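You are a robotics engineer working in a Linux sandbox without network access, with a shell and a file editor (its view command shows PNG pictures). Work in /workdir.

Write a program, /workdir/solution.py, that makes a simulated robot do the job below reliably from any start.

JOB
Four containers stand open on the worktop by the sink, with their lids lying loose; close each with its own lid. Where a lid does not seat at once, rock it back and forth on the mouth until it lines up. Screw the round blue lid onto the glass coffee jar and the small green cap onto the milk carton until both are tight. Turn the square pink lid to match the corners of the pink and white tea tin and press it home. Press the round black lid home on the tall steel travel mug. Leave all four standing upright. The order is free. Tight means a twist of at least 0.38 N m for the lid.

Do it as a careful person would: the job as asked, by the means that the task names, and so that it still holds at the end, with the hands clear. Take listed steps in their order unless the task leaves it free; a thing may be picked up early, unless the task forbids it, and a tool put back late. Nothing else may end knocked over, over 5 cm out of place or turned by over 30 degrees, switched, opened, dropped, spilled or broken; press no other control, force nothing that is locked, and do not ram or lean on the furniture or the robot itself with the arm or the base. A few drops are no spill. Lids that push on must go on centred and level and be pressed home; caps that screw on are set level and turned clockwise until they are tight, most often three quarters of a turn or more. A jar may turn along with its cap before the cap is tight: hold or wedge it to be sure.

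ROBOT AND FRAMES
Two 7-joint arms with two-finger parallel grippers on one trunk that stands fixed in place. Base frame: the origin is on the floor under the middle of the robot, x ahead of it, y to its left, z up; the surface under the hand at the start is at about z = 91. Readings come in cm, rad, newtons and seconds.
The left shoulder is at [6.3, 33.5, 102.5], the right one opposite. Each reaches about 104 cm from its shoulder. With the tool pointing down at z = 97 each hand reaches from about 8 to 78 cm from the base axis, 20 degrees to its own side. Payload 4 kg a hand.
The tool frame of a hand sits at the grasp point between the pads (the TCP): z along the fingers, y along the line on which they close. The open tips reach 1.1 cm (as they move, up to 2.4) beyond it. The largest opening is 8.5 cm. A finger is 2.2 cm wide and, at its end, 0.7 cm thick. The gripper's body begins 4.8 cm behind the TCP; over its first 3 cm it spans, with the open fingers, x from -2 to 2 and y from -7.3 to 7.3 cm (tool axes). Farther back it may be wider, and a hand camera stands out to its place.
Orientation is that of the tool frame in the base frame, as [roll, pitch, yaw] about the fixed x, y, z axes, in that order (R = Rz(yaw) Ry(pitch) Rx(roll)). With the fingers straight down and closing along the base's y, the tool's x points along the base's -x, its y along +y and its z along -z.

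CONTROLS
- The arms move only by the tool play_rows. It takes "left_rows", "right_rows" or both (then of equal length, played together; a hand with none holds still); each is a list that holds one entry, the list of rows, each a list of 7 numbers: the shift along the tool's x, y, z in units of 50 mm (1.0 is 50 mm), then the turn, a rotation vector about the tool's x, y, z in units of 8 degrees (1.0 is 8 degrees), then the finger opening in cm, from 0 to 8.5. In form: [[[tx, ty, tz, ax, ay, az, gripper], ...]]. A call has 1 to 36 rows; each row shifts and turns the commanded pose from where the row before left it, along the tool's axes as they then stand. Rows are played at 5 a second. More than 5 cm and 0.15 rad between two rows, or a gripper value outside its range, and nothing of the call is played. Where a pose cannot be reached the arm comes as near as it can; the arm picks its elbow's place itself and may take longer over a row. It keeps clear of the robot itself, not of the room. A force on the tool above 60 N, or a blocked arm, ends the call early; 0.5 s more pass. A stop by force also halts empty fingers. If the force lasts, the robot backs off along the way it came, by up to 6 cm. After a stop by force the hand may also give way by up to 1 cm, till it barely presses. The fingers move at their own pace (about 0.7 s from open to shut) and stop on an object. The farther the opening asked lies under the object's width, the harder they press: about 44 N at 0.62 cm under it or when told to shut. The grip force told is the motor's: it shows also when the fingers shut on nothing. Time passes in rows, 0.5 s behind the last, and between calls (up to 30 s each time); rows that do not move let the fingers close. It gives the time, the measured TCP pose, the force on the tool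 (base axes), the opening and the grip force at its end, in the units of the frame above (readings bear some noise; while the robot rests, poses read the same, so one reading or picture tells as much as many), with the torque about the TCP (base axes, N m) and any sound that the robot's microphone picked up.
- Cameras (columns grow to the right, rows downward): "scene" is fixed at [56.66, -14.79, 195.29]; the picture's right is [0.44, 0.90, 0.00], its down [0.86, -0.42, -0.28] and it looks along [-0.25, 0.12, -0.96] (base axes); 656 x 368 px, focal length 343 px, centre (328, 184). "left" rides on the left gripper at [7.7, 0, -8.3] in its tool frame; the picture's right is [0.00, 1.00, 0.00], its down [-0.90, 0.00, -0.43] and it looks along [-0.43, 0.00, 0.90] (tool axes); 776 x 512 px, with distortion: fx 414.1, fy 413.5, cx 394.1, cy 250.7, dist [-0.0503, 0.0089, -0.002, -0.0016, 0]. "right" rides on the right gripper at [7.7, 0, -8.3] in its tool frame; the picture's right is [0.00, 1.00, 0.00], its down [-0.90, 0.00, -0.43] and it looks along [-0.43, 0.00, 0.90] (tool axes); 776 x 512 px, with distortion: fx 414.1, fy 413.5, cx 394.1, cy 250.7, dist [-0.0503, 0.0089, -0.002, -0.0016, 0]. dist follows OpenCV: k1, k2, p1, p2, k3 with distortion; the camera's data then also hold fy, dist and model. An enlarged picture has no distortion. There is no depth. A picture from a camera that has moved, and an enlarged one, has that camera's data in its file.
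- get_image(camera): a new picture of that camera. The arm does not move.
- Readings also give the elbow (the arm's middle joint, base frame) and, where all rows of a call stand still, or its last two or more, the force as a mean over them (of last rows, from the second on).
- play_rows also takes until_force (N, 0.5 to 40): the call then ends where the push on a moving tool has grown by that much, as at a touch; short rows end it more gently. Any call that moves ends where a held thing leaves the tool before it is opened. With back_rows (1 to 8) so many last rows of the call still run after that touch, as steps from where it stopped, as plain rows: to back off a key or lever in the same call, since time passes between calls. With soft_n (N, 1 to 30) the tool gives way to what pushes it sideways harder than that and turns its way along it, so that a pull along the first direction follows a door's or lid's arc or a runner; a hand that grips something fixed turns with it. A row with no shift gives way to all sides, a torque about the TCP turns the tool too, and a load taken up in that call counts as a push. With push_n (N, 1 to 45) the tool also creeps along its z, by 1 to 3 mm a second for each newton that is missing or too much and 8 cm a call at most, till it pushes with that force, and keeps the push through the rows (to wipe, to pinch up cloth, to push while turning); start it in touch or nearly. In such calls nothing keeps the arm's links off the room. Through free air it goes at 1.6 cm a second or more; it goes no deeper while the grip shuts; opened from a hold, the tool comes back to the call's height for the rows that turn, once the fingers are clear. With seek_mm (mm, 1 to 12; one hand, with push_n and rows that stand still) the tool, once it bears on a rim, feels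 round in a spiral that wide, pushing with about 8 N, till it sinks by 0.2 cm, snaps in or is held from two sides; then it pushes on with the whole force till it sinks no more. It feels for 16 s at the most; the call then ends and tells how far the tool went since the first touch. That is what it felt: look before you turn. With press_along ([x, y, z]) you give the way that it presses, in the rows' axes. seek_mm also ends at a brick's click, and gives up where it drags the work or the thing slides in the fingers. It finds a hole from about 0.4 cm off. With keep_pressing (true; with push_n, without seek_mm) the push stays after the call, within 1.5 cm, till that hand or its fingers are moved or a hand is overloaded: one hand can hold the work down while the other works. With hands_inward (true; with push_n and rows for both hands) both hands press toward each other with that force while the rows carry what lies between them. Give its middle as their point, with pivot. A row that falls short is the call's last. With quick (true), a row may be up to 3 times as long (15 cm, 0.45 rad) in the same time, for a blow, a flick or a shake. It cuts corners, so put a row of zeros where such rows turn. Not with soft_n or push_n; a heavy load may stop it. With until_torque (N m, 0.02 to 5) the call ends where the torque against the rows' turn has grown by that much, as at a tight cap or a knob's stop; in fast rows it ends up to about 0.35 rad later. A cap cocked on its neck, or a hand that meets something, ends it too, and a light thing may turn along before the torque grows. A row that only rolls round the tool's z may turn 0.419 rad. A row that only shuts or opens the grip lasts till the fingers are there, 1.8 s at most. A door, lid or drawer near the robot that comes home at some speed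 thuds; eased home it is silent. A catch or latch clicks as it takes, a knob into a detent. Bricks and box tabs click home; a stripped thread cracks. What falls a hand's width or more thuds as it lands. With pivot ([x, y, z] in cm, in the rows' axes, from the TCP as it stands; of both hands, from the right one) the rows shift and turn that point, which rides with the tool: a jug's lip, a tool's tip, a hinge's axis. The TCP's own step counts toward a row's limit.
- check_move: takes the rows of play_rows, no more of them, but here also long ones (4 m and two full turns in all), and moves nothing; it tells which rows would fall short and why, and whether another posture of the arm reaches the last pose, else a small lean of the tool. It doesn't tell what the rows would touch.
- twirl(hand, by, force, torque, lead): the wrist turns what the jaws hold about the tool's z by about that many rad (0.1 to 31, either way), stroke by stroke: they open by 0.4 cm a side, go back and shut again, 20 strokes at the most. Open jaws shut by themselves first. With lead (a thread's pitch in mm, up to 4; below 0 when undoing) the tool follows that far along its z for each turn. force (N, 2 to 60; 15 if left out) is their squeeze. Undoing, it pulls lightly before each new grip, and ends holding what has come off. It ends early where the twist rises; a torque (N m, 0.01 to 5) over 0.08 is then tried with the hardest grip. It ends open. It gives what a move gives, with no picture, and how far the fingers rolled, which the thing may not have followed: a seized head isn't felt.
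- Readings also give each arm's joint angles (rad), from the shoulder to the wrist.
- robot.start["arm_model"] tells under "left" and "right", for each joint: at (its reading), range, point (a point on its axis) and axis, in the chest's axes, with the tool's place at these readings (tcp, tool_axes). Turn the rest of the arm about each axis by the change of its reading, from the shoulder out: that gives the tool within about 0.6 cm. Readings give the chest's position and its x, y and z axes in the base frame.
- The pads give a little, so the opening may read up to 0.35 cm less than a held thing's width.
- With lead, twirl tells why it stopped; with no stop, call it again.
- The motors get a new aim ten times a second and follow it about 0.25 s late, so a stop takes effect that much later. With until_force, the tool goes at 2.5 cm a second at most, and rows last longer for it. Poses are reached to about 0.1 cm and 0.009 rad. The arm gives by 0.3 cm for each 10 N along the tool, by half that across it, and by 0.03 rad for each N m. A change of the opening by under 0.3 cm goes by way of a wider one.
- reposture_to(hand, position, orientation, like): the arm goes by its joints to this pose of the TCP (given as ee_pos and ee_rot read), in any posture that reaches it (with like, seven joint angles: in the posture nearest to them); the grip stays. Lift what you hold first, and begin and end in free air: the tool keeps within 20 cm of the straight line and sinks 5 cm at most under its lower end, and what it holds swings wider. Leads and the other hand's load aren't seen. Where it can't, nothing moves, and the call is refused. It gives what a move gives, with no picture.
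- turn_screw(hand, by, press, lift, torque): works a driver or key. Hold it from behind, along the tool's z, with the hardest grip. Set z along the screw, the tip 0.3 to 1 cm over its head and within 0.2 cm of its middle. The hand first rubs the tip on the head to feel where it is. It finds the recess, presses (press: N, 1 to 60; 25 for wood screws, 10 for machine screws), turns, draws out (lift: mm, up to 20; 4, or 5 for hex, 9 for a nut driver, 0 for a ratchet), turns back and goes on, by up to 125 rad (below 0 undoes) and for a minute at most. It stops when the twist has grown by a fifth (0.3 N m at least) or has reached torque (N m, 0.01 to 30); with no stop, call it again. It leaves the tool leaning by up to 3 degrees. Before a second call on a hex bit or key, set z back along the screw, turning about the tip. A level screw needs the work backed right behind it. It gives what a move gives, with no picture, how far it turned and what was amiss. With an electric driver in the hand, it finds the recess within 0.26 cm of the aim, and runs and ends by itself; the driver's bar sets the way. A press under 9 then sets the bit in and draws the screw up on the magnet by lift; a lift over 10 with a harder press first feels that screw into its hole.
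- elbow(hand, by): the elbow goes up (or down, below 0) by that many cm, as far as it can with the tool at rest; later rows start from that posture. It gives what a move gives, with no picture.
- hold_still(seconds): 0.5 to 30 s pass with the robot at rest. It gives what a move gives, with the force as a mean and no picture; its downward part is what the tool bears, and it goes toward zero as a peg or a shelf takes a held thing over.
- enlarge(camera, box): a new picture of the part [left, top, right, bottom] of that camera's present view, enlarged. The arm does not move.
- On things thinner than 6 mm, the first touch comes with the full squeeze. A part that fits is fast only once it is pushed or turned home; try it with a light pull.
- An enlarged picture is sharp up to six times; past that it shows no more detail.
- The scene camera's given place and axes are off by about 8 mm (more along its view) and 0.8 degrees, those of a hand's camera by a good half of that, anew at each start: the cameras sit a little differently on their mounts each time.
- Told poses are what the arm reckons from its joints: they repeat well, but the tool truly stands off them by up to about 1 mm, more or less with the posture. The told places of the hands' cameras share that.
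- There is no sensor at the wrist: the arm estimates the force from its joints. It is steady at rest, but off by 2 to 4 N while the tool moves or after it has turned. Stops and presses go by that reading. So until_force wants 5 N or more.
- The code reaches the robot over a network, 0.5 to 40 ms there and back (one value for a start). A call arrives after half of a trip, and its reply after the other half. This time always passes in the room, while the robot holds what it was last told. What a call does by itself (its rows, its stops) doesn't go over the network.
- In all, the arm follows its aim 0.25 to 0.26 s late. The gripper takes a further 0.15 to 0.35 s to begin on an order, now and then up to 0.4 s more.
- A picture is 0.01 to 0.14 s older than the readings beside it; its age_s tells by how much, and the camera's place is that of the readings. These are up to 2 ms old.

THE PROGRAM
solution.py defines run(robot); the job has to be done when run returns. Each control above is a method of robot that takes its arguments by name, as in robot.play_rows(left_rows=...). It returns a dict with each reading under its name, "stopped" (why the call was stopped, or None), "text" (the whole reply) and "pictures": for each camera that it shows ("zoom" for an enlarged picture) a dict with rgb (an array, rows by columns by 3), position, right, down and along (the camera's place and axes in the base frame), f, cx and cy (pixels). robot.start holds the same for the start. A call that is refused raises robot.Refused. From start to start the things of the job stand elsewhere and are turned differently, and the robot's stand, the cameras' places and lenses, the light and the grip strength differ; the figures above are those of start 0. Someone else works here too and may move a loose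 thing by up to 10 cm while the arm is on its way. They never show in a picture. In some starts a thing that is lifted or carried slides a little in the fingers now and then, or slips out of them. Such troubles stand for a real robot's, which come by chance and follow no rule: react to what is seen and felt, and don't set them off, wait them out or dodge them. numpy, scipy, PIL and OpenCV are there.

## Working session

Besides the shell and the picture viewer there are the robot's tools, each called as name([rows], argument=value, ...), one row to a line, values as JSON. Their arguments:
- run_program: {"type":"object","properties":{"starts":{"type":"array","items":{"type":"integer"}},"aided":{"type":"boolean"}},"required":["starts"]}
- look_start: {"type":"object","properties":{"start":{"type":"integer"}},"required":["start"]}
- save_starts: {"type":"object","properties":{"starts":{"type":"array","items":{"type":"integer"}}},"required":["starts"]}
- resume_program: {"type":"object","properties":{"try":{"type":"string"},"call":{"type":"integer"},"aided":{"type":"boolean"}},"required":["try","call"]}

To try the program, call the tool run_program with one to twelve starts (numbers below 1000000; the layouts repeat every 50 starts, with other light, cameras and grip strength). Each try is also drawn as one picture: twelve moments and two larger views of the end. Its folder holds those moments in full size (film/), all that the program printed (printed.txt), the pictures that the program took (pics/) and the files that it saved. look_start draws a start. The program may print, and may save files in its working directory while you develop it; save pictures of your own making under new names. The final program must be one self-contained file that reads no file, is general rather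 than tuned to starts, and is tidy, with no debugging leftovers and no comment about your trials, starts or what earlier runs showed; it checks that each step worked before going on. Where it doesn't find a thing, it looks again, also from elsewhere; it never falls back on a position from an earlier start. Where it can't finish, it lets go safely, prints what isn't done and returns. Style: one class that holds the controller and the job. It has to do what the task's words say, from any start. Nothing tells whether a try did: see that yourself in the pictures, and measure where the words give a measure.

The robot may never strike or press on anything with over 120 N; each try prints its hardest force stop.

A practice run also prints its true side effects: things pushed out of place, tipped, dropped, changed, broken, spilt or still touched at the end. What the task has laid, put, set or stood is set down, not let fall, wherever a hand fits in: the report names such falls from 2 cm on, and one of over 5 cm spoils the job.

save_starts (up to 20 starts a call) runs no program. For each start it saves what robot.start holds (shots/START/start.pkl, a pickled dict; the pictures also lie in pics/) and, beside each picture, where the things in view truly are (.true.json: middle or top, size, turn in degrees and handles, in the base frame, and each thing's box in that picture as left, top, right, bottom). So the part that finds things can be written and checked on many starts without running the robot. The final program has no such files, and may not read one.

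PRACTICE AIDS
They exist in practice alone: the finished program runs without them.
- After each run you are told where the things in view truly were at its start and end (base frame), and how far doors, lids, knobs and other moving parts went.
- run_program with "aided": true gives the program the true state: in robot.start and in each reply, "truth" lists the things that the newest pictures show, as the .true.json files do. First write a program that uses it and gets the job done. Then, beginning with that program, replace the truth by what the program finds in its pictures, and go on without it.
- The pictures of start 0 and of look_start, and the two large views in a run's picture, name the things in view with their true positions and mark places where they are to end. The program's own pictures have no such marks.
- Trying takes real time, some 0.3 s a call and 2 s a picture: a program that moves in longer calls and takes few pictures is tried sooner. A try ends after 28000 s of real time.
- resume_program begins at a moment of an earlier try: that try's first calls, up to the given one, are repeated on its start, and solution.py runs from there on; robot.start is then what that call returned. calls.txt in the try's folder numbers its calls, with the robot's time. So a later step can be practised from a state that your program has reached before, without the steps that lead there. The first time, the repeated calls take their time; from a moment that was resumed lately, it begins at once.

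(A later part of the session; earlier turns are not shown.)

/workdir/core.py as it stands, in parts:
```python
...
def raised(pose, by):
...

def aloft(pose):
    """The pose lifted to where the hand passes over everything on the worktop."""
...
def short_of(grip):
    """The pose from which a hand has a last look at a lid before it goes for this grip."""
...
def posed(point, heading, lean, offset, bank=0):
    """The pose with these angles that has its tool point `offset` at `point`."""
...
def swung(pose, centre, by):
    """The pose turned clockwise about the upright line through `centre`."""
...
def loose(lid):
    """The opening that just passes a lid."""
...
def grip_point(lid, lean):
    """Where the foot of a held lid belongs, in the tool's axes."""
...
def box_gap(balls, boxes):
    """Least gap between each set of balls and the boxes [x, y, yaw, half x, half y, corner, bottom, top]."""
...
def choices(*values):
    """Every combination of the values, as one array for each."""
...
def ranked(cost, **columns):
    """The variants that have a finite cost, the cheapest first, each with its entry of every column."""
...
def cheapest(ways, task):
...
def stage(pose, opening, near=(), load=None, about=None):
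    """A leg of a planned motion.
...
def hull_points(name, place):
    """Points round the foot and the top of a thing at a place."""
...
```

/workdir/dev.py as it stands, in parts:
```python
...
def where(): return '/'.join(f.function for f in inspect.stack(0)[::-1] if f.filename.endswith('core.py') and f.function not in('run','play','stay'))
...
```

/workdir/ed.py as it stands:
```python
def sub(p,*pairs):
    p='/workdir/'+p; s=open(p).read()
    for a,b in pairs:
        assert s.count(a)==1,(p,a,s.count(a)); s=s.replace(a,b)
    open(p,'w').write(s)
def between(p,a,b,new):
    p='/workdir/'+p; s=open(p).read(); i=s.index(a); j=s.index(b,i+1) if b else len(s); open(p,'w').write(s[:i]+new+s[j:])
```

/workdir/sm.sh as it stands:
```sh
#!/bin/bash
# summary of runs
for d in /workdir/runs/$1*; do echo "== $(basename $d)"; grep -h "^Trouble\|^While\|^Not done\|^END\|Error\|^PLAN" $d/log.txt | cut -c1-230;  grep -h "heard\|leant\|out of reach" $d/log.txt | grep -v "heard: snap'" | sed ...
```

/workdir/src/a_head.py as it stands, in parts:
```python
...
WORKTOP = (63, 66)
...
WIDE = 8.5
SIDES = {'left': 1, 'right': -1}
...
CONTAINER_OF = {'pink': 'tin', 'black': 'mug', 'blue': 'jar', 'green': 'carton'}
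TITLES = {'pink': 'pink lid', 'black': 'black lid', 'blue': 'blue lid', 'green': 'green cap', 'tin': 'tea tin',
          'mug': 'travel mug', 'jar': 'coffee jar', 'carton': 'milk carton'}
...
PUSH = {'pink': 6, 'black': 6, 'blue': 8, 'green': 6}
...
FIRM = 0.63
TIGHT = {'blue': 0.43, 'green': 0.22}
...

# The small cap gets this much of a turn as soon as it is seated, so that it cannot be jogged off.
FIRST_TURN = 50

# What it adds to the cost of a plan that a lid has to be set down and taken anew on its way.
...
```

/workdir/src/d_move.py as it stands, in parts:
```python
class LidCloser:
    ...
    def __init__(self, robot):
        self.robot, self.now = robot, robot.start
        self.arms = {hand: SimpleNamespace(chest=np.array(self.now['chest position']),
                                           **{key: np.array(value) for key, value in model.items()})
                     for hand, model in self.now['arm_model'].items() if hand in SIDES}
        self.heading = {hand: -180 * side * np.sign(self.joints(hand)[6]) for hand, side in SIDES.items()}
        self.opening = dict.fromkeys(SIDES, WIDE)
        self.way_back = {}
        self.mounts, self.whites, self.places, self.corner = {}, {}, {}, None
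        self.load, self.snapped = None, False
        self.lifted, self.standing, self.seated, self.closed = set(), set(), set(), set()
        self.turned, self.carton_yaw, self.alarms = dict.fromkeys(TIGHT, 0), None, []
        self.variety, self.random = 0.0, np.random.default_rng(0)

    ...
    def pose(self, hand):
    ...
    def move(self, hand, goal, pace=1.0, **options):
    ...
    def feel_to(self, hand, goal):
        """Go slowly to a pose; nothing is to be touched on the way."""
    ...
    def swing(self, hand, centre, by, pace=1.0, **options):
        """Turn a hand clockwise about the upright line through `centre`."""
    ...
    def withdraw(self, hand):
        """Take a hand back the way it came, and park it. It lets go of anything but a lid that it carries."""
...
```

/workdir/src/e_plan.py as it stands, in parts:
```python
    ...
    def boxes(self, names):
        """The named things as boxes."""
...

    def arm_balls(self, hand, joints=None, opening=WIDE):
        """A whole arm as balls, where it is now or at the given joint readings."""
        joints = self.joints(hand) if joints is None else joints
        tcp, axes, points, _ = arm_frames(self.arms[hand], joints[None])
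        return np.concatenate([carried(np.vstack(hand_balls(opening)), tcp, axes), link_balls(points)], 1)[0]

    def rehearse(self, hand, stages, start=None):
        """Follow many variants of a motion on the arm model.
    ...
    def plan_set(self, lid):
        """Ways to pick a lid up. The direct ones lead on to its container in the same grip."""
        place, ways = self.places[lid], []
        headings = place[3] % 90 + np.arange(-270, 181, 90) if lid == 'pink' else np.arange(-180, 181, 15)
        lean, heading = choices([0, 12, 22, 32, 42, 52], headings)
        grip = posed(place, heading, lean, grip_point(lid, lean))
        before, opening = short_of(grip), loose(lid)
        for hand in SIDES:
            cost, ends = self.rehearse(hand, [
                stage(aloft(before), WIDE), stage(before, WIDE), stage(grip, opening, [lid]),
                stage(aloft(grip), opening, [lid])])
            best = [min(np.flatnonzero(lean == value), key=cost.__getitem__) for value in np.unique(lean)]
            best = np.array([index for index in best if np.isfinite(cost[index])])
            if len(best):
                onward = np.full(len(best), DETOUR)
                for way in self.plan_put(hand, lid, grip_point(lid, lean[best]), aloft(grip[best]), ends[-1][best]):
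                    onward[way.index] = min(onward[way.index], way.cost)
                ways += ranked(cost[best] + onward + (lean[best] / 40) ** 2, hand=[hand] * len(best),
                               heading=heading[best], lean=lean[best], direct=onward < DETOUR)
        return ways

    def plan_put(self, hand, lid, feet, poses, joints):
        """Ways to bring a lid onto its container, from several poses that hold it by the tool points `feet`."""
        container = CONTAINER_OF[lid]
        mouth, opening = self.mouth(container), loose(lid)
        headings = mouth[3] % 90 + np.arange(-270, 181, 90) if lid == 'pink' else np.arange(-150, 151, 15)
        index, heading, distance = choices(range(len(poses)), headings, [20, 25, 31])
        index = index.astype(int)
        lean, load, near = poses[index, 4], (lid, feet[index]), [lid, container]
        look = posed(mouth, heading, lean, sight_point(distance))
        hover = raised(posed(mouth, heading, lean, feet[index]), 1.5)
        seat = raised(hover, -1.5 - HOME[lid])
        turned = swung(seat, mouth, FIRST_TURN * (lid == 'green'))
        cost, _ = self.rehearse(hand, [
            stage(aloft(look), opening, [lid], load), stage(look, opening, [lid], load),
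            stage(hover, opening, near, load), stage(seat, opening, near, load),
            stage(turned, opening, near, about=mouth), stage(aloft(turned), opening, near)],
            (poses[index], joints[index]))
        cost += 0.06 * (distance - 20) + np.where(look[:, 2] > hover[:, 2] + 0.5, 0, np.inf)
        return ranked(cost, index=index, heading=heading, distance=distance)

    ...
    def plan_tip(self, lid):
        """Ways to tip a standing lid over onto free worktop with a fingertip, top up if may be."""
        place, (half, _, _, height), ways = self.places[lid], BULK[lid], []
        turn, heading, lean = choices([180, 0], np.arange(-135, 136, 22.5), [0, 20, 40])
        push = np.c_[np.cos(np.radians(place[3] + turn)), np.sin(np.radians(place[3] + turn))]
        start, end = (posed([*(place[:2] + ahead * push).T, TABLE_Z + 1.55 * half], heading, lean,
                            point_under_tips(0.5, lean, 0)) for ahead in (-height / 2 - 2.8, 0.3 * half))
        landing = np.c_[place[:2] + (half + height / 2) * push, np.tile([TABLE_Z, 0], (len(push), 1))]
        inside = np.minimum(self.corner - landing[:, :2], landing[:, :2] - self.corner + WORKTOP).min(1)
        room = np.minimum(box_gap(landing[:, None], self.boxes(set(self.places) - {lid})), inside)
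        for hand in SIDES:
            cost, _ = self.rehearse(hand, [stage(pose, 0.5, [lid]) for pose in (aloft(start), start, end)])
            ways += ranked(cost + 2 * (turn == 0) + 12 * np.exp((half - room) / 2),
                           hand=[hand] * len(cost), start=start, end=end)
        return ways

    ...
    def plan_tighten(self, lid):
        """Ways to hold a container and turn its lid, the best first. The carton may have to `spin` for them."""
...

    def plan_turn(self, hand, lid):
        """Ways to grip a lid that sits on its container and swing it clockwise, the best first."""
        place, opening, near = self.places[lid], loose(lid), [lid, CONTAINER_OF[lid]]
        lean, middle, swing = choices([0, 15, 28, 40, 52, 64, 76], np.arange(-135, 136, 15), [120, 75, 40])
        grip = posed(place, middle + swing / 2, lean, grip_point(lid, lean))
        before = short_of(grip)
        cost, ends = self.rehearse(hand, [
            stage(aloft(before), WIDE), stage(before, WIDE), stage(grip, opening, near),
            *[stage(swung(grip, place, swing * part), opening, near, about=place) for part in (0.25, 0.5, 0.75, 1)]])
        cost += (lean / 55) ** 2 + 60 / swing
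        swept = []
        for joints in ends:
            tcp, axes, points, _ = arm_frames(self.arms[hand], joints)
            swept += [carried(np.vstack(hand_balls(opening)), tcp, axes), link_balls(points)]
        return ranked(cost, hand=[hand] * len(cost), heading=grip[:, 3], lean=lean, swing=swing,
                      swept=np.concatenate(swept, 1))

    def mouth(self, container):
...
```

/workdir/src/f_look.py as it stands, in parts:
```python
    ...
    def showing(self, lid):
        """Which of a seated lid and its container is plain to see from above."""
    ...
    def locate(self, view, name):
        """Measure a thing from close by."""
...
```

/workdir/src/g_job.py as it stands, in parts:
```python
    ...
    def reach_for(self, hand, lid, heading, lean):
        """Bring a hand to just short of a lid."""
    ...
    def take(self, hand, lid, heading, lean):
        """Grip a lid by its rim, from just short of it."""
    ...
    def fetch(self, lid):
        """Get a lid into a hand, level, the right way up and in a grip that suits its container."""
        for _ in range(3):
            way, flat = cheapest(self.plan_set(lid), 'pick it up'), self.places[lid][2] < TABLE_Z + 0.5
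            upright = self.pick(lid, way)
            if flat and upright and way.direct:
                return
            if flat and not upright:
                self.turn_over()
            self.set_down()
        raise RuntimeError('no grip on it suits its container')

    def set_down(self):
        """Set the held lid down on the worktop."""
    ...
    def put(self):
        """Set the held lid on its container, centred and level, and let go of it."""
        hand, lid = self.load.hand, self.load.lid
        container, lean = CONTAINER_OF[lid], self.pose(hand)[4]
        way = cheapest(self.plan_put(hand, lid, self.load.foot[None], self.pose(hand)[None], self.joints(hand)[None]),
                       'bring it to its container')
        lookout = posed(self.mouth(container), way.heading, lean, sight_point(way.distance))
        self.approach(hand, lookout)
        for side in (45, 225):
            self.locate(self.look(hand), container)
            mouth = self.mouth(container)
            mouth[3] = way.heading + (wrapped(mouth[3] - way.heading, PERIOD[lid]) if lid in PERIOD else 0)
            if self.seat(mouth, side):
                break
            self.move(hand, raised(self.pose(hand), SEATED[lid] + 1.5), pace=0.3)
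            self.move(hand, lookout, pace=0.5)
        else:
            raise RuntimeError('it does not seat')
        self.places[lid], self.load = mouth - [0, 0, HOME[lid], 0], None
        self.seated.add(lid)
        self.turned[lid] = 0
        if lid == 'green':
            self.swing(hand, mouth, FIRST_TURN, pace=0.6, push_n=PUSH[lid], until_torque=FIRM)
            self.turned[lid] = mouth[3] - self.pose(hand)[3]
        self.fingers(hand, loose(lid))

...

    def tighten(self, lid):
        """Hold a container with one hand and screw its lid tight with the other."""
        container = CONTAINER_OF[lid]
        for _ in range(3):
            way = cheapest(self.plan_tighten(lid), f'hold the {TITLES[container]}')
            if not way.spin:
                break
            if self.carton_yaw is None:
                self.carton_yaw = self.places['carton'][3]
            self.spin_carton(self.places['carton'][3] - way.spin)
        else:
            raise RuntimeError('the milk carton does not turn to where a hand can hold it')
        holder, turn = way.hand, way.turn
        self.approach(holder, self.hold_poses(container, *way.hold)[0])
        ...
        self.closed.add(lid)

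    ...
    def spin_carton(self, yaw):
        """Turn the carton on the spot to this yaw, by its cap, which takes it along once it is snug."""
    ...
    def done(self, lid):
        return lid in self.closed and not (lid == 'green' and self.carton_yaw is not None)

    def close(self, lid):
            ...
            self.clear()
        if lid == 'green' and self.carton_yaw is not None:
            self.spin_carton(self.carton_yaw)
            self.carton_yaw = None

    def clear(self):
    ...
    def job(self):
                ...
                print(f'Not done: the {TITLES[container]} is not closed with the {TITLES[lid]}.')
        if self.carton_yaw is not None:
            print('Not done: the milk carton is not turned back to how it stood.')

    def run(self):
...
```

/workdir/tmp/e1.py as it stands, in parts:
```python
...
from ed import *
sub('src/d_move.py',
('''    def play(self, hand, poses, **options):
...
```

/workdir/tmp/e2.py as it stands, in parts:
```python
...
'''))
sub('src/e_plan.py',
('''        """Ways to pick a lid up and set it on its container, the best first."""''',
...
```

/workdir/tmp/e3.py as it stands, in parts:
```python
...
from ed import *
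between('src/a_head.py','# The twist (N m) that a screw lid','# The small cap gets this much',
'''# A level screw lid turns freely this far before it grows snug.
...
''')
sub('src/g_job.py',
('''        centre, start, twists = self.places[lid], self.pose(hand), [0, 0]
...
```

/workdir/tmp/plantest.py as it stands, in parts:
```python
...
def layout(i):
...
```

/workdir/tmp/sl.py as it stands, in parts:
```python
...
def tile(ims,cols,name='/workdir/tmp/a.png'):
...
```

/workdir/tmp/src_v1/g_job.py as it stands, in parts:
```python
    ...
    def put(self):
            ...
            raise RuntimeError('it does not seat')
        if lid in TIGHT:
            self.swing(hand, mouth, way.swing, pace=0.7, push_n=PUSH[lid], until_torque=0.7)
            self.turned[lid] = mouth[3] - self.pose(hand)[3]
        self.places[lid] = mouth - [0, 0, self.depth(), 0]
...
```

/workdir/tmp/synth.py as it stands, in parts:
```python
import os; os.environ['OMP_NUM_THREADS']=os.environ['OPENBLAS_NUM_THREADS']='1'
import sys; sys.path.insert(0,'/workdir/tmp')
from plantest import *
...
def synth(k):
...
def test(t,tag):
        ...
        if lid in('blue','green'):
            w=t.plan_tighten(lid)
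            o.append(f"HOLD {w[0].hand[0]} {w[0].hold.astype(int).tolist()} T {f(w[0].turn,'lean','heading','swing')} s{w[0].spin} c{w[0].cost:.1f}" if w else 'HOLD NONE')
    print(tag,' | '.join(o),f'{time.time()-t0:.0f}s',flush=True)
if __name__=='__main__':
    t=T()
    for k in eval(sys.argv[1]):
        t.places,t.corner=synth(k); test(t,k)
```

```bash
cd /workdir && cat > tmp/draw.py <<'EOF'
import sys; sys.path.insert(0,'/workdir/tmp')
from synth import *
from sl import tile
ims=[]
C={'tin':(200,100,255),'jar':(30,60,140),'carton':(0,160,0),'mug':(90,90,90),'soap':(100,220,200),'bottle':(255,200,0)}
for k in eval(sys.argv[1]):
    P,c=synth(k); im=np.full((380,400,3),255,np.uint8); px=lambda p:np.c_[200-4*p[:,1],370-4*p[:,0]].astype(np.int32)
    for n in C: cv2.fillConvexPoly(im,cv2.convexHull(px(hull_points(n,P[n]))),C[n])
    cv2.polylines(im,[px(np.array([c,c-[63,0],c-[63,66],c-[0,66]]))],True,(0,0,0))
    for y in(33,-33): cv2.circle(im,tuple(map(int,px(np.array([[6,y]]))[0])),20,(0,0,0))
    cv2.putText(im,str(k),(180,370),0,.8,(0,0,0)); ims.append(im); print(k,{n:P[n][:2].round(0).tolist() for n in C})
tile(ims,3)
EOF
python tmp/draw.py "[57,84,113,116,132]"
```

```text
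57 {'tin': [45.0, -27.0], 'jar': [47.0, -13.0], 'carton': [60.0, -9.0], 'mug': [59.0, 6.0], 'soap': [71.0, -20.0], 'bottle': [75.0, 0.0]}
84 {'tin': [49.0, -13.0], 'jar': [65.0, -7.0], 'carton': [66.0, 6.0], 'mug': [61.0, 27.0], 'soap': [70.0, -20.0], 'bottle': [75.0, 0.0]}
113 {'tin': [52.0, -25.0], 'jar': [54.0, -8.0], 'carton': [40.0, -12.0], 'mug': [52.0, 6.0], 'soap': [68.0, -28.0], 'bottle': [72.0, -8.0]}
116 {'tin': [46.0, -18.0], 'jar': [57.0, -9.0], 'carton': [60.0, 9.0], 'mug': [47.0, 1.0], 'soap': [68.0, -33.0], 'bottle': [72.0, -13.0]}
132 {'tin': [53.0, -22.0], 'jar': [72.0, -23.0], 'carton': [67.0, -8.0], 'mug': [70.0, 5.0], 'soap': [78.0, -33.0], 'bottle': [82.0, -13.0]}
```

View /workdir/tmp/a.png

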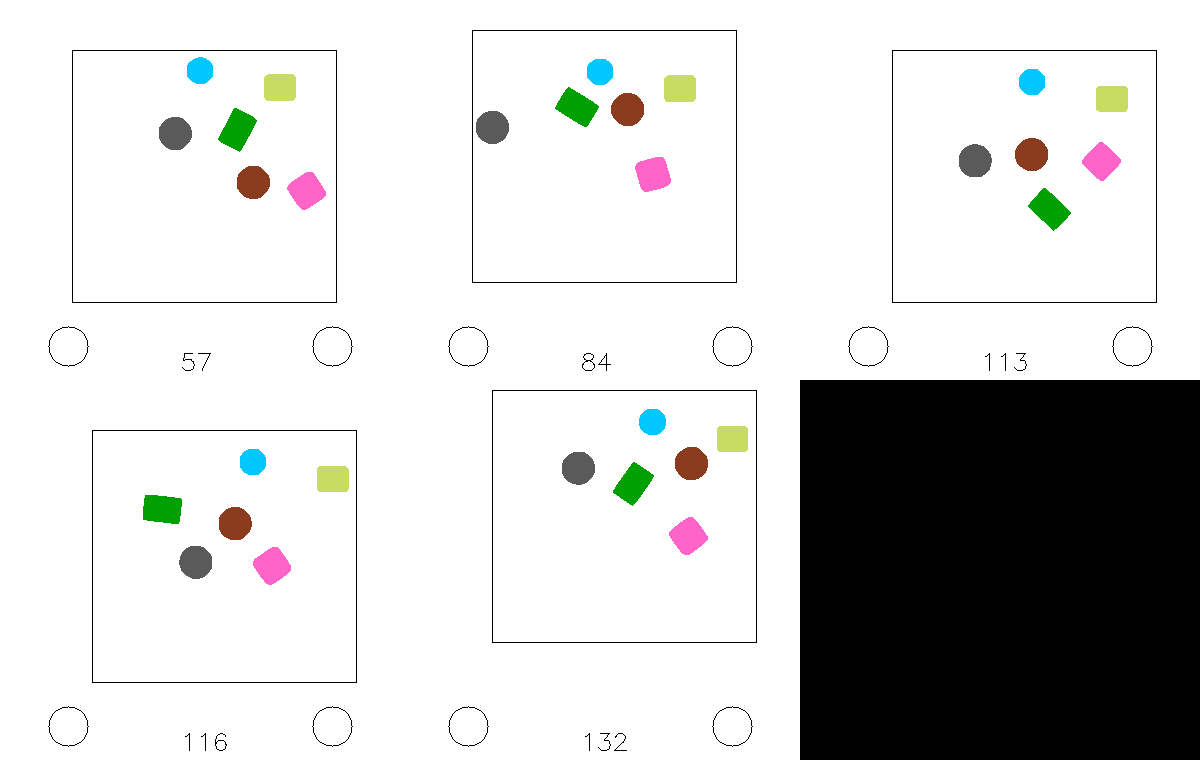

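```bash
cd /workdir && cp -r src tmp/src_before_shift && cat > tmp/e4.py <<'EOF'
import sys; sys.path.insert(0,'/workdir')
from ed import *
sub('src/e_plan.py',
('''    def plan_turn(self, hand, lid):
''','''    def plan_room(self, lid):
        """Ways to carry a container that is hemmed in to a spot nearby where it can be held."""
        container, places = CONTAINER_OF[lid], self.places
        steps = choices(np.arange(-16, 17, 4), np.arange(-16, 17, 4), [0], [0]).T
        hull = np.pad(hull_points(container, places[container]), [(0, 0), (0, 1)])
        others = self.boxes(set(places) - {lid, container})
        gaps = np.array([box_gap(hull + part * steps[:, None], others) for part in np.linspace(0.1, 1, 10)])
        free = (gaps.min(0) > 0.7) & (self.margin(places[container] + steps) > 7)
        cost = np.where(free, 0.15 * np.linalg.norm(steps, axis=1) - np.minimum(gaps[-1], 9), np.inf)
        for spot in ranked(cost, step=steps)[:16]:
            self.places = {**places, **{name: places[name] + spot.step for name in (lid, container)}}
            holds, self.places = self.plan_tighten(lid), places
            ways = holds and self.plan_carry(lid, places[container] + spot.step)
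            if ways:
                return ways
        return []

    def plan_carry(self, lid, goal):
        """Ways to carry a container by its lid to a place nearby."""
        place, opening, near, ways = self.places[lid], loose(lid), [lid, CONTAINER_OF[lid]], []
        lean, heading = choices([0, 15, 28, 40, 52], np.arange(-135, 136, 15))
        grip, end = (posed([*spot[:2], place[2]], heading, lean, grip_point(lid, lean)) for spot in (place, goal))
        for hand in SIDES:
            cost, _ = self.rehearse(hand, [stage(aloft(short_of(grip)), WIDE), stage(short_of(grip), WIDE),
                                           *[stage(pose, opening, near) for pose in (grip, end, aloft(end))]])
            ways += ranked(cost + (lean / 40) ** 2, hand=[hand] * len(cost), heading=heading, lean=lean,
                           goal=[goal] * len(cost))
        return ways

    def plan_turn(self, hand, lid):
'''),
('''        inside = np.minimum(self.corner - landing[:, :2], landing[:, :2] - self.corner + WORKTOP).min(1)
        room = np.minimum(box_gap(landing[:, None], self.boxes(set(self.places) - {lid})), inside)
''','''        room = np.minimum(box_gap(landing[:, None], self.boxes(set(self.places) - {lid})), self.margin(landing))
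'''),
('''    def arm_balls(self''','''    def margin(self, places):
        """How far these places are from the nearest edge of the worktop."""
        return np.minimum(self.corner - places[:, :2], places[:, :2] - self.corner + WORKTOP).min(1)

    def arm_balls(self'''),
("FIRST_TURN * (lid == 'green')","FIRST_TURN.get(lid, 0)"))
sub('src/a_head.py',('''# The small cap gets this much of a turn as soon as it is seated, so that it cannot be jogged off.
FIRST_TURN = 50
''','''# A screw lid gets this much of a turn as soon as it is seated, so that its thread holds it.
FIRST_TURN = {'blue': 40, 'green': 50}
'''))
sub('src/d_move.py',("self.turned, self.carton_yaw, self.alarms = dict.fromkeys(TIGHT, 0), None, []","self.turned, self.origins, self.alarms = dict.fromkeys(TIGHT, 0), {}, []"))
sub('src/g_job.py',
('''        self.turned[lid] = 0
        if lid == 'green':
            self.swing(hand, mouth, FIRST_TURN, pace=0.6, push_n=PUSH[lid], until_torque=FIRM)
''','''        if lid in TIGHT:
            self.swing(hand, mouth, FIRST_TURN[lid], pace=0.6, push_n=PUSH[lid], until_torque=FIRM)
'''),
('''        for _ in range(3):
            way = cheapest(self.plan_tighten(lid), f'hold the {TITLES[container]}')
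            if not way.spin:
                break
            if self.carton_yaw is None:
                self.carton_yaw = self.places['carton'][3]
            self.spin_carton(self.places['carton'][3] - way.spin)
        else:
            raise RuntimeError('the milk carton does not turn to where a hand can hold it')
        holder, turn = way.hand, way.turn
''','''        way = self.make_room(lid)
        holder, turn = way.hand, way.turn
'''),
('''    def tighten(self, lid):
''','''    def make_room(self, lid):
        """Move or turn a container, if need be, until there is a way to hold it and turn its lid. Gives that way."""
        container = CONTAINER_OF[lid]
        for _ in range(4):
            ways = self.plan_tighten(lid)
            if ways and not ways[0].spin:
                return ways[0]
            self.origins.setdefault(container, self.places[container].copy())
            if ways:
                self.spin_carton(self.places[container][3] - ways[0].spin)
            else:
                self.carry(lid, cheapest(self.plan_room(lid), f'hold the {TITLES[container]}'))
        raise RuntimeError(f'the {TITLES[container]} does not come to stand where a hand can hold it')

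    def put_back(self, lid):
        """Leave a container that had to be moved or turned as it stood before."""
        container = CONTAINER_OF[lid]
        origin = self.origins[container]
        if container == 'carton':
            self.spin_carton(origin[3])
        if np.linalg.norm((self.places[container] - origin)[:2]) > 1.2:
            self.carry(lid, cheapest(self.plan_carry(lid, origin), f'put the {TITLES[container]} back'))
        del self.origins[container]

    def carry(self, lid, way):
        """Carry a container by its screw lid, just clear of the worktop."""
        hand = way.hand
        self.locate(self.reach_for(hand, lid, way.heading, way.lean), self.showing(lid))
        self.take(hand, lid, way.heading, way.lean)
        del self.way_back[hand]
        start = self.pose(hand)
        end = start + np.r_[way.goal[:2] - self.places[lid][:2], 0, 0, 0, 0]
        self.move(hand, raised(start, 0.7), pace=0.05)
        self.feel_to(hand, raised(end, 0.5))
        self.move(hand, raised(end, -0.2), pace=0.05)
        self.places[lid][:2] = self.places[CONTAINER_OF[lid]][:2] = way.goal[:2]
        self.withdraw(hand)

    def tighten(self, lid):
'''),
('''        container = CONTAINER_OF[lid]
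        way = self.make_room(lid)
''','''        container, way = CONTAINER_OF[lid], self.make_room(lid)
'''),
("return lid in self.closed and not (lid == 'green' and self.carton_yaw is not None)","return lid in self.closed and CONTAINER_OF[lid] not in self.origins"),
('''        if lid == 'green' and self.carton_yaw is not None:
            self.spin_carton(self.carton_yaw)
            self.carton_yaw = None
''','''        if CONTAINER_OF[lid] in self.origins:
            self.put_back(lid)
'''),
('''        if self.carton_yaw is not None:
            print('Not done: the milk carton is not turned back to how it stood.')
''','''        for container in self.origins:
            print(f'Not done: the {TITLES[container]} is not back as it stood.')
'''))
sub('tmp/synth.py',("            w=t.plan_tighten(lid)\n","""            w=t.plan_tighten(lid)
            if not w:
                r=t.plan_room(lid)
                if r:
                    r=cheapest(r,''); o.append(f'ROOM {r.goal[:2]-t.places[c][:2]} {r.hand} {r.lean}'); k=copy.deepcopy(t.places); t.places[c][:2]=t.places[lid][:2]=r.goal[:2]; w=t.plan_tighten(lid); t.places=k
"""))
EOF
python tmp/e4.py && ./build.sh && python tmp/synth.py "[57,84,113,116,132]"
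```

```text
1561 core.py
57 pin r 12 90 c2.0 | bla l 22 -105 c2.2 | blu r 12 75 c1.3 | HOLD l [-50, 0, 80, 7] T 15 -25 40 s0 c6.9 | gre r 22 90 c1.6 | ROOM [-4.  4.] right 15.0 | HOLD l [-180, 0, 62, 16] T 52 95 40 s0 c9.4 16s
84 pin r 12 90 c1.4 | bla l 12 -60 c1.5 | blu r 22 75 c2.3 | ROOM [-16.  12.] right 28.0 | HOLD l [-90, 0, 87, 7] T 28 110 40 s0 c4.5 | gre l 32 -90 c2.0 | HOLD l [0, 0, 88, 7] T 40 68 75 s60 c6.4 12s
113 pin r 12 90 c2.1 | bla l 12 -90 c1.5 | blu r 22 60 c3.6 | ROOM [16. 16.] left 28.0 | HOLD l [-90, 0, 87, 10] T 40 65 40 s0 c6.4 | gre r 12 60 c1.4 | HOLD l [0, 0, 75, 10] T 15 90 120 s135 c6.5 15s
116 pin r 12 90 c1.7 | bla l 12 -90 c1.5 | blu r 12 75 c1.8 | ROOM [4. 4.] right 28.0 | HOLD r [70, 0, 64, 10] T 28 -70 40 s0 c9.5 | gre l 22 -105 c1.6 | HOLD l [-180, 0, 88, 7] T 28 68 75 s0 c3.7 14s
132 pin r 12 90 c1.5 | bla l 32 -90 c2.1 | blu r 32 75 c2.8 | ROOM [-4. -4.] right 28.0 | HOLD r [40, 0, 87, 7] T 52 -40 40 s0 c13.3 | gre r 32 75 c1.7 | HOLD l [-180, 0, 62, 7] T 28 38 75 s0 c5.7 18s
```

```bash
cd /workdir && cat > tmp/e5.py <<'EOF'
import sys; sys.path.insert(0,'/workdir')
from ed import *
sub('src/e_plan.py',
("FIRST_TURN.get(lid, 0)","FIRST_TURN * (lid == 'green')"),
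('''        """Ways to carry a container by its lid to a place nearby."""''','''        """Ways to carry a container by its screw lid to a place nearby, after a first turn if it has had none."""'''),
('''        grip, end = (posed([*spot[:2], place[2]], heading, lean, grip_point(lid, lean)) for spot in (place, goal))
        for hand in SIDES:
            cost, _ = self.rehearse(hand, [stage(aloft(short_of(grip)), WIDE), stage(short_of(grip), WIDE),
                                           *[stage(pose, opening, near) for pose in (grip, end, aloft(end))]])
''','''        grip = posed(place, heading, lean, grip_point(lid, lean))
        before, start = short_of(grip), swung(grip, place, 0 if self.turned[lid] else FIRST_TURN)
        end = start + np.r_[(goal - place)[:2], 0, 0, 0, 0]
        for hand in SIDES:
            cost, _ = self.rehearse(hand, [
                stage(aloft(before), WIDE), stage(before, WIDE), stage(grip, opening, near),
                stage(start, opening, near, about=place), stage(end, opening, near), stage(aloft(end), opening, near)])
'''))
sub('src/a_head.py',('''# A screw lid gets this much of a turn as soon as it is seated, so that its thread holds it.
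FIRST_TURN = {'blue': 40, 'green': 50}
''','''# The turn after which a thread holds its lid. The small cap gets it at once, so that it cannot be jogged off.
FIRST_TURN = 50
'''))
sub('src/g_job.py',
('''        if lid in TIGHT:
            self.swing(hand, mouth, FIRST_TURN[lid], pace=0.6, push_n=PUSH[lid], until_torque=FIRM)
            self.turned[lid] = mouth[3] - self.pose(hand)[3]
''','''        self.turned[lid] = 0
        if lid == 'green':
            self.start_thread(hand, lid)
'''),
('''        origin = self.origins[container]
        if container == 'carton':
            self.spin_carton(origin[3])
        if np.linalg.norm((self.places[container] - origin)[:2]) > 1.2:
            self.carry(lid, cheapest(self.plan_carry(lid, origin), f'put the {TITLES[container]} back'))
        del self.origins[container]
''','''        origin = self.origins[container]
        off = self.places[container] - origin
        if container == 'carton' and abs(off[3]) > 10:
            self.spin_carton(origin[3])
        if np.linalg.norm(off[:2]) > 1.4:
            self.carry(lid, cheapest(self.plan_carry(lid, origin), f'put the {TITLES[container]} back'))
        else:
            del self.origins[container]
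'''),
('''        del self.way_back[hand]
        start = self.pose(hand)
''','''        del self.way_back[hand]
        if not self.turned[lid]:
            self.start_thread(hand, lid)
        start = self.pose(hand)
'''),
('''    def make_room(self, lid):
''','''    def start_thread(self, hand, lid):
        heading = self.pose(hand)[3]
        self.swing(hand, self.places[lid], FIRST_TURN, pace=0.6, push_n=PUSH[lid], until_torque=FIRM)
        self.turned[lid] = heading - self.pose(hand)[3]

    def make_room(self, lid):
'''),
("        self.move(hand, raised(start, 0.7), pace=0.05)\n        self.feel_to(hand, raised(end, 0.5))\n        self.move(hand, raised(end, -0.2), pace=0.05)\n",
 "        self.move(hand, raised(start, 1), pace=0.05)\n        self.feel_to(hand, raised(end, 0.6))\n        self.move(hand, raised(end, -0.25), pace=0.05)\n"))
open('dev.py','a').write('''
class Hemmed(Logged):
    def plan_tighten(s,lid):
        c=CONTAINER_OF[lid]; s.first=getattr(s,'first',{}); p=s.first.setdefault(c,s.places[c].copy())
        return [] if np.linalg.norm((p-s.places[c])[:2])<2 else super().plan_tighten(lid)
''')
EOF
python tmp/e5.py && ./build.sh && printf "58.2 -14.0 Hemmed\n65.3 -1.2 Hemmed\n62.3 -22.3 Stand\n45.2 0.9 Stand\n" > tmp/mixed.txt; python - <<'EOF'
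import sys; sys.path.insert(0,'/workdir/tmp')
from plantest import *
for i in (1,15,6,13): print(i,layout(i)[0]['jar'])
EOF
```

```text
1573 core.py
1 [  58.2  -14.    91.  -150. ]
15 [65.3 -1.2 91.  67. ]
6 [  62.3  -22.3   91.  -135. ]
13 [ 45.2   0.9  91.  -95. ]
```

run_program(starts=[51,65,106,63,119,110,0,67], aided=true)

```text
start 51: the program ran to its end; ended at 995 s after 549 calls; force stops 0; side effects: none; picture: runs/026_start51/film.png
truly, at the start (base frame, cm): coffee jar middle [58.2, -14.0, 99.1], turned -150.0 degrees; tea tin middle [66.6, -29.8, 96.6], turned -22.0 degrees; long life milk carton middle [55.0, -1.7, 101.1], turned -78.0 degrees; travel mug middle [75.1, 22.8, 98.6], turned -33.0 degrees; lid middle [38.0, 21.0, 92.5], turned 90.0 degrees; lid middle [38.0, -9.0, 92.3], turned 90.0 degrees; lid middle [40.0, -23.0, 91.9], turned 90.0 degrees; lid middle [38.0, 5.0, 91.5], turned 90.0 degrees
truly, at the end (base frame, cm): coffee jar middle [58.3, -13.9, 99.1], turned -165.0 degrees; tea tin middle [66.7, -29.7, 96.6], turned -22.0 degrees; long life milk carton middle [54.9, -1.4, 101.1], turned -78.0 degrees; travel mug middle [75.1, 22.8, 98.6], turned -33.0 degrees
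truly, parts that move: washing-up liquid pump slides from 0 (shut) to 13 (open) mm: -0 at the start, -0 to -0 on the way, -0 at the end; tap spout turns from 0 (shut) to 60 (open) degrees: 0 at the start, 0 to 0 on the way, 0 at the end; top left service counter drawer slides from 0 (shut) to 475 (open) mm: 0 at the start, 0 to 0 on the way, 0 at the end; second left service counter drawer slides from 0 (shut) to 475 (open) mm: 0 at the start, 0 to 0 on the way, 0 at the end; tap lever turns from 0 (shut) to 40 (open) degrees: -0 at the start, -0 to -0 on the way, -0 at the end

start 65: the program ran to its end; ended at 1104 s after 594 calls; force stops 0; side effects: none; picture: runs/026_start65/film.png
truly, at the start (base frame, cm): coffee jar middle [65.3, -1.2, 99.1], turned 67.0 degrees; tea tin middle [58.9, -24.4, 96.6], turned 85.0 degrees; long life milk carton middle [47.7, 1.1, 101.1], turned 23.0 degrees; travel mug middle [53.8, 12.8, 98.6], turned 84.0 degrees; lid middle [35.0, -23.0, 91.9], turned 90.0 degrees; lid middle [33.0, -9.0, 92.3], turned 90.0 degrees; lid middle [33.0, 21.0, 92.5], turned 90.0 degrees; lid middle [33.0, 5.0, 91.5], turned 90.0 degrees; washing-up liquid pump middle [71.7, -26.0, 109.4], slid to -0.0 (shut 0.0, open 1.3)
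truly, at the end (base frame, cm): coffee jar middle [65.5, -1.3, 99.1], turned 62.0 degrees; tea tin middle [59.0, -24.4, 96.6], turned 85.0 degrees; long life milk carton middle [47.9, 1.2, 101.1], turned 24.0 degrees; travel mug middle [53.8, 12.8, 98.6], turned 84.0 degrees; tap spout middle [70.0, -61.1, 118.2], turned to 0.0 degrees (shut 0.0, open 60.0)
truly, parts that move: washing-up liquid pump slides from 0 (shut) to 13 (open) mm: -0 at the start, -0 to -0 on the way, -0 at the end; tap spout turns from 0 (shut) to 60 (open) degrees: 0 at the start, 0 to 0 on the way, 0 at the end

start 106: the program ran to its end; ended at 2325 s after 1119 calls; force stops 0; side effects: none; picture: runs/026_start106/film.png
truly, at the start (base frame, cm): coffee jar middle [62.3, -22.3, 99.1], turned -135.0 degrees; tea tin middle [62.1, -34.3, 96.6], turned 112.0 degrees; long life milk carton middle [47.1, 1.3, 101.1], turned 150.0 degrees; travel mug middle [61.3, 8.6, 98.6], turned -151.0 degrees; lid middle [33.0, -14.0, 92.3], turned 90.0 degrees; lid middle [33.0, 16.0, 92.5], turned 90.0 degrees; lid middle [35.0, -28.0, 91.9], turned 90.0 degrees; lid middle [33.0, 0.0, 91.5], turned 90.0 degrees; washing-up liquid pump middle [71.7, -32.5, 109.4], slid to -0.0 (shut 0.0, open 1.3)
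truly, at the end (base frame, cm): coffee jar middle [62.1, -22.6, 99.1], turned -137.0 degrees; tea tin middle [62.1, -34.3, 96.6], turned 112.0 degrees; long life milk carton middle [46.8, 1.0, 101.1], turned 149.0 degrees; travel mug middle [61.4, 8.6, 98.6], turned -151.0 degrees; lid middle [35.0, -27.9, 95.1], turned 48.0 degrees
truly, parts that move: washing-up liquid pump slides from 0 (shut) to 13 (open) mm: -0 at the start, -0 to -0 on the way, -0 at the end; tap spout turns from 0 (shut) to 60 (open) degrees: 0 at the start, 0 to 0 on the way, 0 at the end; top left service counter drawer slides from 0 (shut) to 475 (open) mm: 0 at the start, 0 to 0 on the way, 0 at the end; second left service counter drawer slides from 0 (shut) to 475 (open) mm: 0 at the start, 0 to 0 on the way, 0 at the end

start 63: the program ran to its end; ended at 1724 s after 825 calls; force stops 0; side effects: none; picture: runs/026_start63/film.png
truly, at the start (base frame, cm): coffee jar middle [45.2, 0.9, 99.1], turned -95.0 degrees; tea tin middle [58.5, -26.4, 96.6], turned -19.0 degrees; long life milk carton middle [62.7, -1.8, 101.1], turned -72.0 degrees; travel mug middle [50.9, 26.5, 98.6], turned 119.0 degrees; lid middle [38.0, 21.0, 92.5], turned 90.0 degrees; lid middle [38.0, 5.0, 91.5], turned 90.0 degrees; lid middle [38.0, -9.0, 92.3], turned 90.0 degrees; lid middle [40.0, -23.0, 91.9], turned 90.0 degrees
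truly, at the end (base frame, cm): coffee jar middle [45.4, 0.8, 99.1], turned -109.0 degrees; tea tin middle [58.6, -26.4, 96.6], turned -19.0 degrees; long life milk carton middle [62.5, -2.1, 101.1], turned -76.0 degrees; travel mug middle [50.9, 26.5, 98.6], turned 119.0 degrees; lid middle [50.9, 26.5, 107.0], turned 138.0 degrees; lid middle [58.6, -26.4, 101.7], turned 161.0 degrees
truly, parts that move: washing-up liquid pump slides from 0 (shut) to 13 (open) mm: -0 at the start, -0 to -0 on the way, -0 at the end; tap spout turns from 0 (shut) to 60 (open) degrees: 0 at the start, 0 to 0 on the way, 0 at the end; top left service counter drawer slides from 0 (shut) to 475 (open) mm: 0 at the start, 0 to 0 on the way, 0 at the end; second left service counter drawer slides from 0 (shut) to 475 (open) mm: 0 at the start, 0 to 0 on the way, 0 at the end; third left service counter drawer slides from 0 (shut) to 475 (open) mm: 0 at the start, 0 to 0 on the way, 0 at the end

start 119: the program ran to its end; ended at 762 s after 423 calls; force stops 0; side effects: none; picture: runs/026_start119/film.png
truly, at the start (base frame, cm): coffee jar middle [65.9, -1.1, 99.1], turned -178.0 degrees; tea tin middle [55.0, -23.6, 96.6], turned 53.0 degrees; long life milk carton middle [77.2, 25.7, 101.1], turned 112.0 degrees; travel mug middle [64.5, 25.7, 98.6], turned -101.0 degrees; lid middle [38.0, -9.0, 92.3], turned 90.0 degrees; lid middle [38.0, 21.0, 92.5], turned 90.0 degrees; lid middle [40.0, -23.0, 91.9], turned 90.0 degrees; lid middle [38.0, 5.0, 91.5], turned 90.0 degrees
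truly, at the end (base frame, cm): coffee jar middle [66.1, -1.2, 99.1], turned 173.0 degrees; tea tin middle [55.1, -23.5, 96.6], turned 52.0 degrees; long life milk carton middle [77.3, 25.6, 101.1], turned 111.0 degrees; travel mug middle [64.5, 25.7, 98.6], turned -101.0 degrees; lid middle [55.1, -23.5, 101.7], turned 52.0 degrees
truly, parts that move: washing-up liquid pump slides from 0 (shut) to 13 (open) mm: -0 at the start, -0 to -0 on the way, -0 at the end

start 110: the program ran to its end; ended at 709 s after 387 calls; force stops 0; side effects: none; picture: runs/026_start110/film.png
truly, at the start (base frame, cm): coffee jar middle [72.1, -0.3, 99.1], turned -155.0 degrees; tea tin middle [66.2, -34.6, 96.6], turned -63.0 degrees; long life milk carton middle [66.5, -16.3, 101.1], turned -5.0 degrees; travel mug middle [53.8, 1.0, 98.6], turned 80.0 degrees; lid middle [38.0, 16.0, 92.5], turned 90.0 degrees; lid middle [38.0, -14.0, 92.3], turned 90.0 degrees; lid middle [40.0, -28.0, 91.9], turned 90.0 degrees; lid middle [38.0, 0.0, 91.5], turned 90.0 degrees
truly, at the end (base frame, cm): coffee jar middle [72.0, 0.0, 99.1], turned -161.0 degrees; tea tin middle [66.3, -34.6, 96.6], turned -63.0 degrees; long life milk carton middle [66.6, -16.3, 101.1], turned -6.0 degrees; travel mug middle [53.8, 1.0, 98.6], turned 80.0 degrees
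truly, parts that move: washing-up liquid pump slides from 0 (shut) to 13 (open) mm: -0 at the start, -0 to -0 on the way, -0 at the end; tap spout turns from 0 (shut) to 60 (open) degrees: 0 at the start, 0 to 0 on the way, 0 at the end; top left service counter drawer slides from 0 (shut) to 475 (open) mm: 0 at the start, 0 to 0 on the way, 0 at the end; second left service counter drawer slides from 0 (shut) to 475 (open) mm: 0 at the start, 0 to 0 on the way, 0 at the end

start 0: the program ran to its end; ended at 617 s after 338 calls; force stops 0; side effects: none; picture: runs/026_start0/film.png
truly, at the start (base frame, cm): coffee jar middle [38.0, 4.4, 99.1], turned 65.0 degrees; tea tin middle [58.0, -27.3, 96.6], turned -4.0 degrees; long life milk carton middle [50.8, -14.5, 101.1], turned 93.0 degrees; travel mug middle [53.8, 5.3, 98.6], turned 71.0 degrees; lid middle [30.0, -28.0, 91.9], turned 90.0 degrees; lid middle [28.0, -14.0, 92.3], turned 90.0 degrees; lid middle [28.0, 16.0, 92.5], turned 90.0 degrees; lid middle [28.0, 0.0, 91.5], turned 90.0 degrees; washing-up liquid pump middle [66.7, -29.2, 109.4], slid to -0.0 (shut 0.0, open 1.3); lid middle [72.0, -9.2, 112.0], turned 90.0 degrees
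truly, at the end (base frame, cm): coffee jar middle [37.8, 4.4, 99.1], turned 64.0 degrees; tea tin middle [58.1, -27.3, 96.6], turned -4.0 degrees; long life milk carton middle [50.8, -14.5, 101.1], turned 93.0 degrees; travel mug middle [53.8, 5.3, 98.6], turned 71.0 degrees; lid middle [58.1, -27.3, 101.7], turned -4.0 degrees; lid middle [50.8, -14.5, 111.1], turned 145.0 degrees
truly, parts that move: washing-up liquid pump slides from 0 (shut) to 13 (open) mm: -0 at the start, -0 to -0 on the way, -0 at the end; tap spout turns from 0 (shut) to 60 (open) degrees: 0 at the start, 0 to 0 on the way, 0 at the end

start 67: the program ran to its end; ended at 832 s after 477 calls; force stops 0; side effects: none; picture: runs/026_start67/film.png
truly, at the start (base frame, cm): coffee jar middle [43.5, -10.2, 99.1], turned 115.0 degrees; tea tin middle [60.9, -21.1, 96.6], turned 135.0 degrees; long life milk carton middle [65.9, 2.6, 101.1], turned -151.0 degrees; travel mug middle [52.3, 7.4, 98.6], turned 56.0 degrees; lid middle [33.0, 21.0, 92.5], turned 90.0 degrees; lid middle [33.0, 5.0, 91.5], turned 90.0 degrees; lid middle [33.0, -9.0, 92.3], turned 90.0 degrees; lid middle [35.0, -23.0, 91.9], turned 90.0 degrees; washing-up liquid pump middle [71.7, -26.7, 109.4], slid to -0.0 (shut 0.0, open 1.3); lid middle [77.0, -6.7, 112.0], turned 90.0 degrees
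truly, at the end (base frame, cm): coffee jar middle [43.5, -10.2, 99.1], turned 112.0 degrees; tea tin middle [61.0, -21.1, 96.6], turned 135.0 degrees; long life milk carton middle [65.9, 2.4, 101.1], turned -151.0 degrees; travel mug middle [52.3, 7.4, 98.6], turned 56.0 degrees; tap spout middle [70.0, -61.1, 118.2], turned to 0.0 degrees (shut 0.0, open 60.0)
truly, parts that move: washing-up liquid pump slides from 0 (shut) to 13 (open) mm: -0 at the start, -0 to -0 on the way, -0 at the end; tap spout turns from 0 (shut) to 60 (open) degrees: 0 at the start, 0 to 0 on the way, 0 at the end; top left service counter drawer slides from 0 (shut) to 475 (open) mm: 0 at the start, 0 to 0 on the way, 0 at the end; second left service counter drawer slides from 0 (shut) to 475 (open) mm: 0 at the start, 0 to 0 on the way, 0 at the end
```

```bash
cd /workdir && sed -i 's/ grep -h "^TWIST".*echo; done/ done/; s/\\|^PLAN//; s/cut -c1-230;/cut -c1-230 | uniq -c;/' sm.sh && ./sm.sh 026 5; python tmp/turn.py 026 | awk '{printf "%s %s %s%s %s %s %s end %s\n",$1,$2,$3,$4,$(NF-5),$(NF-4),$(NF-3),$(NF-1)}'; grep -h "^TIP" runs/026*/log.txt; grep "tip_over/feel" runs/026_start106/log.txt | sed 's/  */ /g' | cut -c1-220
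```

```text
== 026_start0
      1 END closed {'pink', 'green', 'blue', 'black'} real 898 robot 617.1 {'pink': 100.8, 'black': 105.5, 'blue': 105.0, 'green': 110.5}
== 026_start106
      1 Trouble blue list index out of range
      8 Trouble with the pink lid: the pink lid is not where it was.
      1 Not done: the tea tin is not closed with the pink lid.
      1 END closed {'blue', 'black', 'green'} real 2971 robot 2325.1 {'pink': 91.0, 'black': 105.5, 'blue': 105.1, 'green': 110.5}
== 026_start110
      1 END closed {'black', 'pink', 'blue', 'green'} real 1042 robot 708.7 {'pink': 100.9, 'black': 105.5, 'blue': 105.0, 'green': 110.5}
== 026_start119
      1 END closed {'black', 'pink', 'blue', 'green'} real 1138 robot 762.2 {'pink': 100.8, 'black': 105.5, 'blue': 105.0, 'green': 110.5}
261 460.6 job/regroup/survey/move  ['left hand out of reach, approached as far as the arm can: row 12 (row 12: joint 6, 7 at its end (1 is at the shoulder); short by 0.8 cm and 0.035 rad)']
== 026_start51
      1 Trouble with the green cap: stopped in row 1 (right hand): the held thing left the tool; the commanded pose is now the measured one.
      1 Trouble with the green cap: the right hand touched something on its way.
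      1 END closed {'pink', 'black', 'green', 'blue'} real 1384 robot 995.2 {'pink': 100.8, 'black': 105.5, 'blue': 105.1, 'green': 110.5}
== 026_start63
      1 Trouble blue list index out of range
      1 Trouble green list index out of range
      1 Trouble with the pink lid: no grip on it suits its container.
      1 END closed {'green', 'pink', 'black', 'blue'} real 2319 robot 1723.5 {'pink': 100.8, 'black': 105.5, 'blue': 105.0, 'green': 110.5}
== 026_start65
      2 Trouble with the pink lid: it slipped out of the fingers.
      1 END closed {'blue', 'pink', 'black', 'green'} real 1523 robot 1104.2 {'pink': 100.8, 'black': 105.5, 'blue': 105.0, 'green': 110.5}
42 84.8 job/close/put/approach/move  pink[43.2, -23.1, 91.9]y31t0z91.0 ['heard: thud', 'stopped in row 18 (right hand): the held thing left the tool; ']
76 154.6 job/close/put/approach/move  pink[46.5, -23.0, 92.0]y-4t0z91.1 ['heard: thud']
== 026_start67
      1 END closed {'pink', 'blue', 'green', 'black'} real 1181 robot 832.0 {'pink': 100.8, 'black': 105.5, 'blue': 105.0, 'green': 110.5}
/026_start0 blue ['28.0','75.0'] 150:0.05 225:0.14 271:1.62 end 271
/026_start0 green ['40.0','75.0'] 125:0.00 199:-0.03 270:0.72 end 270
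26_start106 blue ['15.0','75.0'] 150:0.27 224:0.09 269:0.85 end 269
26_start106 green ['15.0','120.0'] ['15.0', '120.0'] 267:1.09 end 267
26_start110 blue ['40.0','40.0'] 200:0.16 240:-0.10 271:0.56 end 270
26_start110 green ['40.0','40.0'] 207:0.23 246:0.20 270:0.73 end 270
26_start119 blue ['28.0','40.0'] 239:0.08 267:0.46 271:0.85 end 271
26_start119 green ['64.0','40.0'] 270:0.24 269:0.19 269:0.40 end 269
026_start51 blue ['15.0','40.0'] 200:-0.01 240:0.18 261:0.70 end 262
026_start51 green ['15.0','75.0'] 270:0.25 270:0.20 270:0.30 end 271
026_start63 blue ['15.0','40.0'] 261:0.40 270:0.44 270:0.73 end 270
026_start63 green ['40.0','40.0'] 270:0.26 270:0.50 270:0.94 end 270
026_start65 blue ['52.0','40.0'] 205:-0.07 245:0.05 269:1.43 end 269
026_start65 green ['28.0','120.0'] '120.0'] 270:0.56 271:0.71 end 271
026_start67 blue ['28.0','75.0'] 149:-0.03 224:0.02 270:1.17 end 270
026_start67 green ['40.0','75.0'] '75.0'] 319:0.59 319:0.65 end 320
TIP black [ 32.47  16.76  96.2  224.  ]
TIP green [33.    0.07 92.6   0.  ]
TIP end set()
TIP pink [ 40.1  -22.94  97.4  343.  ]
TIP black [38.03 21.31 96.2  14.  ]
TIP end set()
184 424.0 tip_over/feel_to/move l [ 33.16 17.97 100.04 -67.71 20. 0.03] F [-1.8, -0.8, -0.1] T [-0.03, -0.36, 0.03] w 0.44 black[34.7, 19.1, 92.5]y57t0z91.0 
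192 448.7 tip_over/feel_to/move r [32.56 -1.01 95.67 90.14 39.88 0.02] F [-0.1, -0.1, -0.7] T [0.13, -0.12, -0.16] w 0.52 green[31.5, 0.1, 91.5]y26t180z91.0 
```

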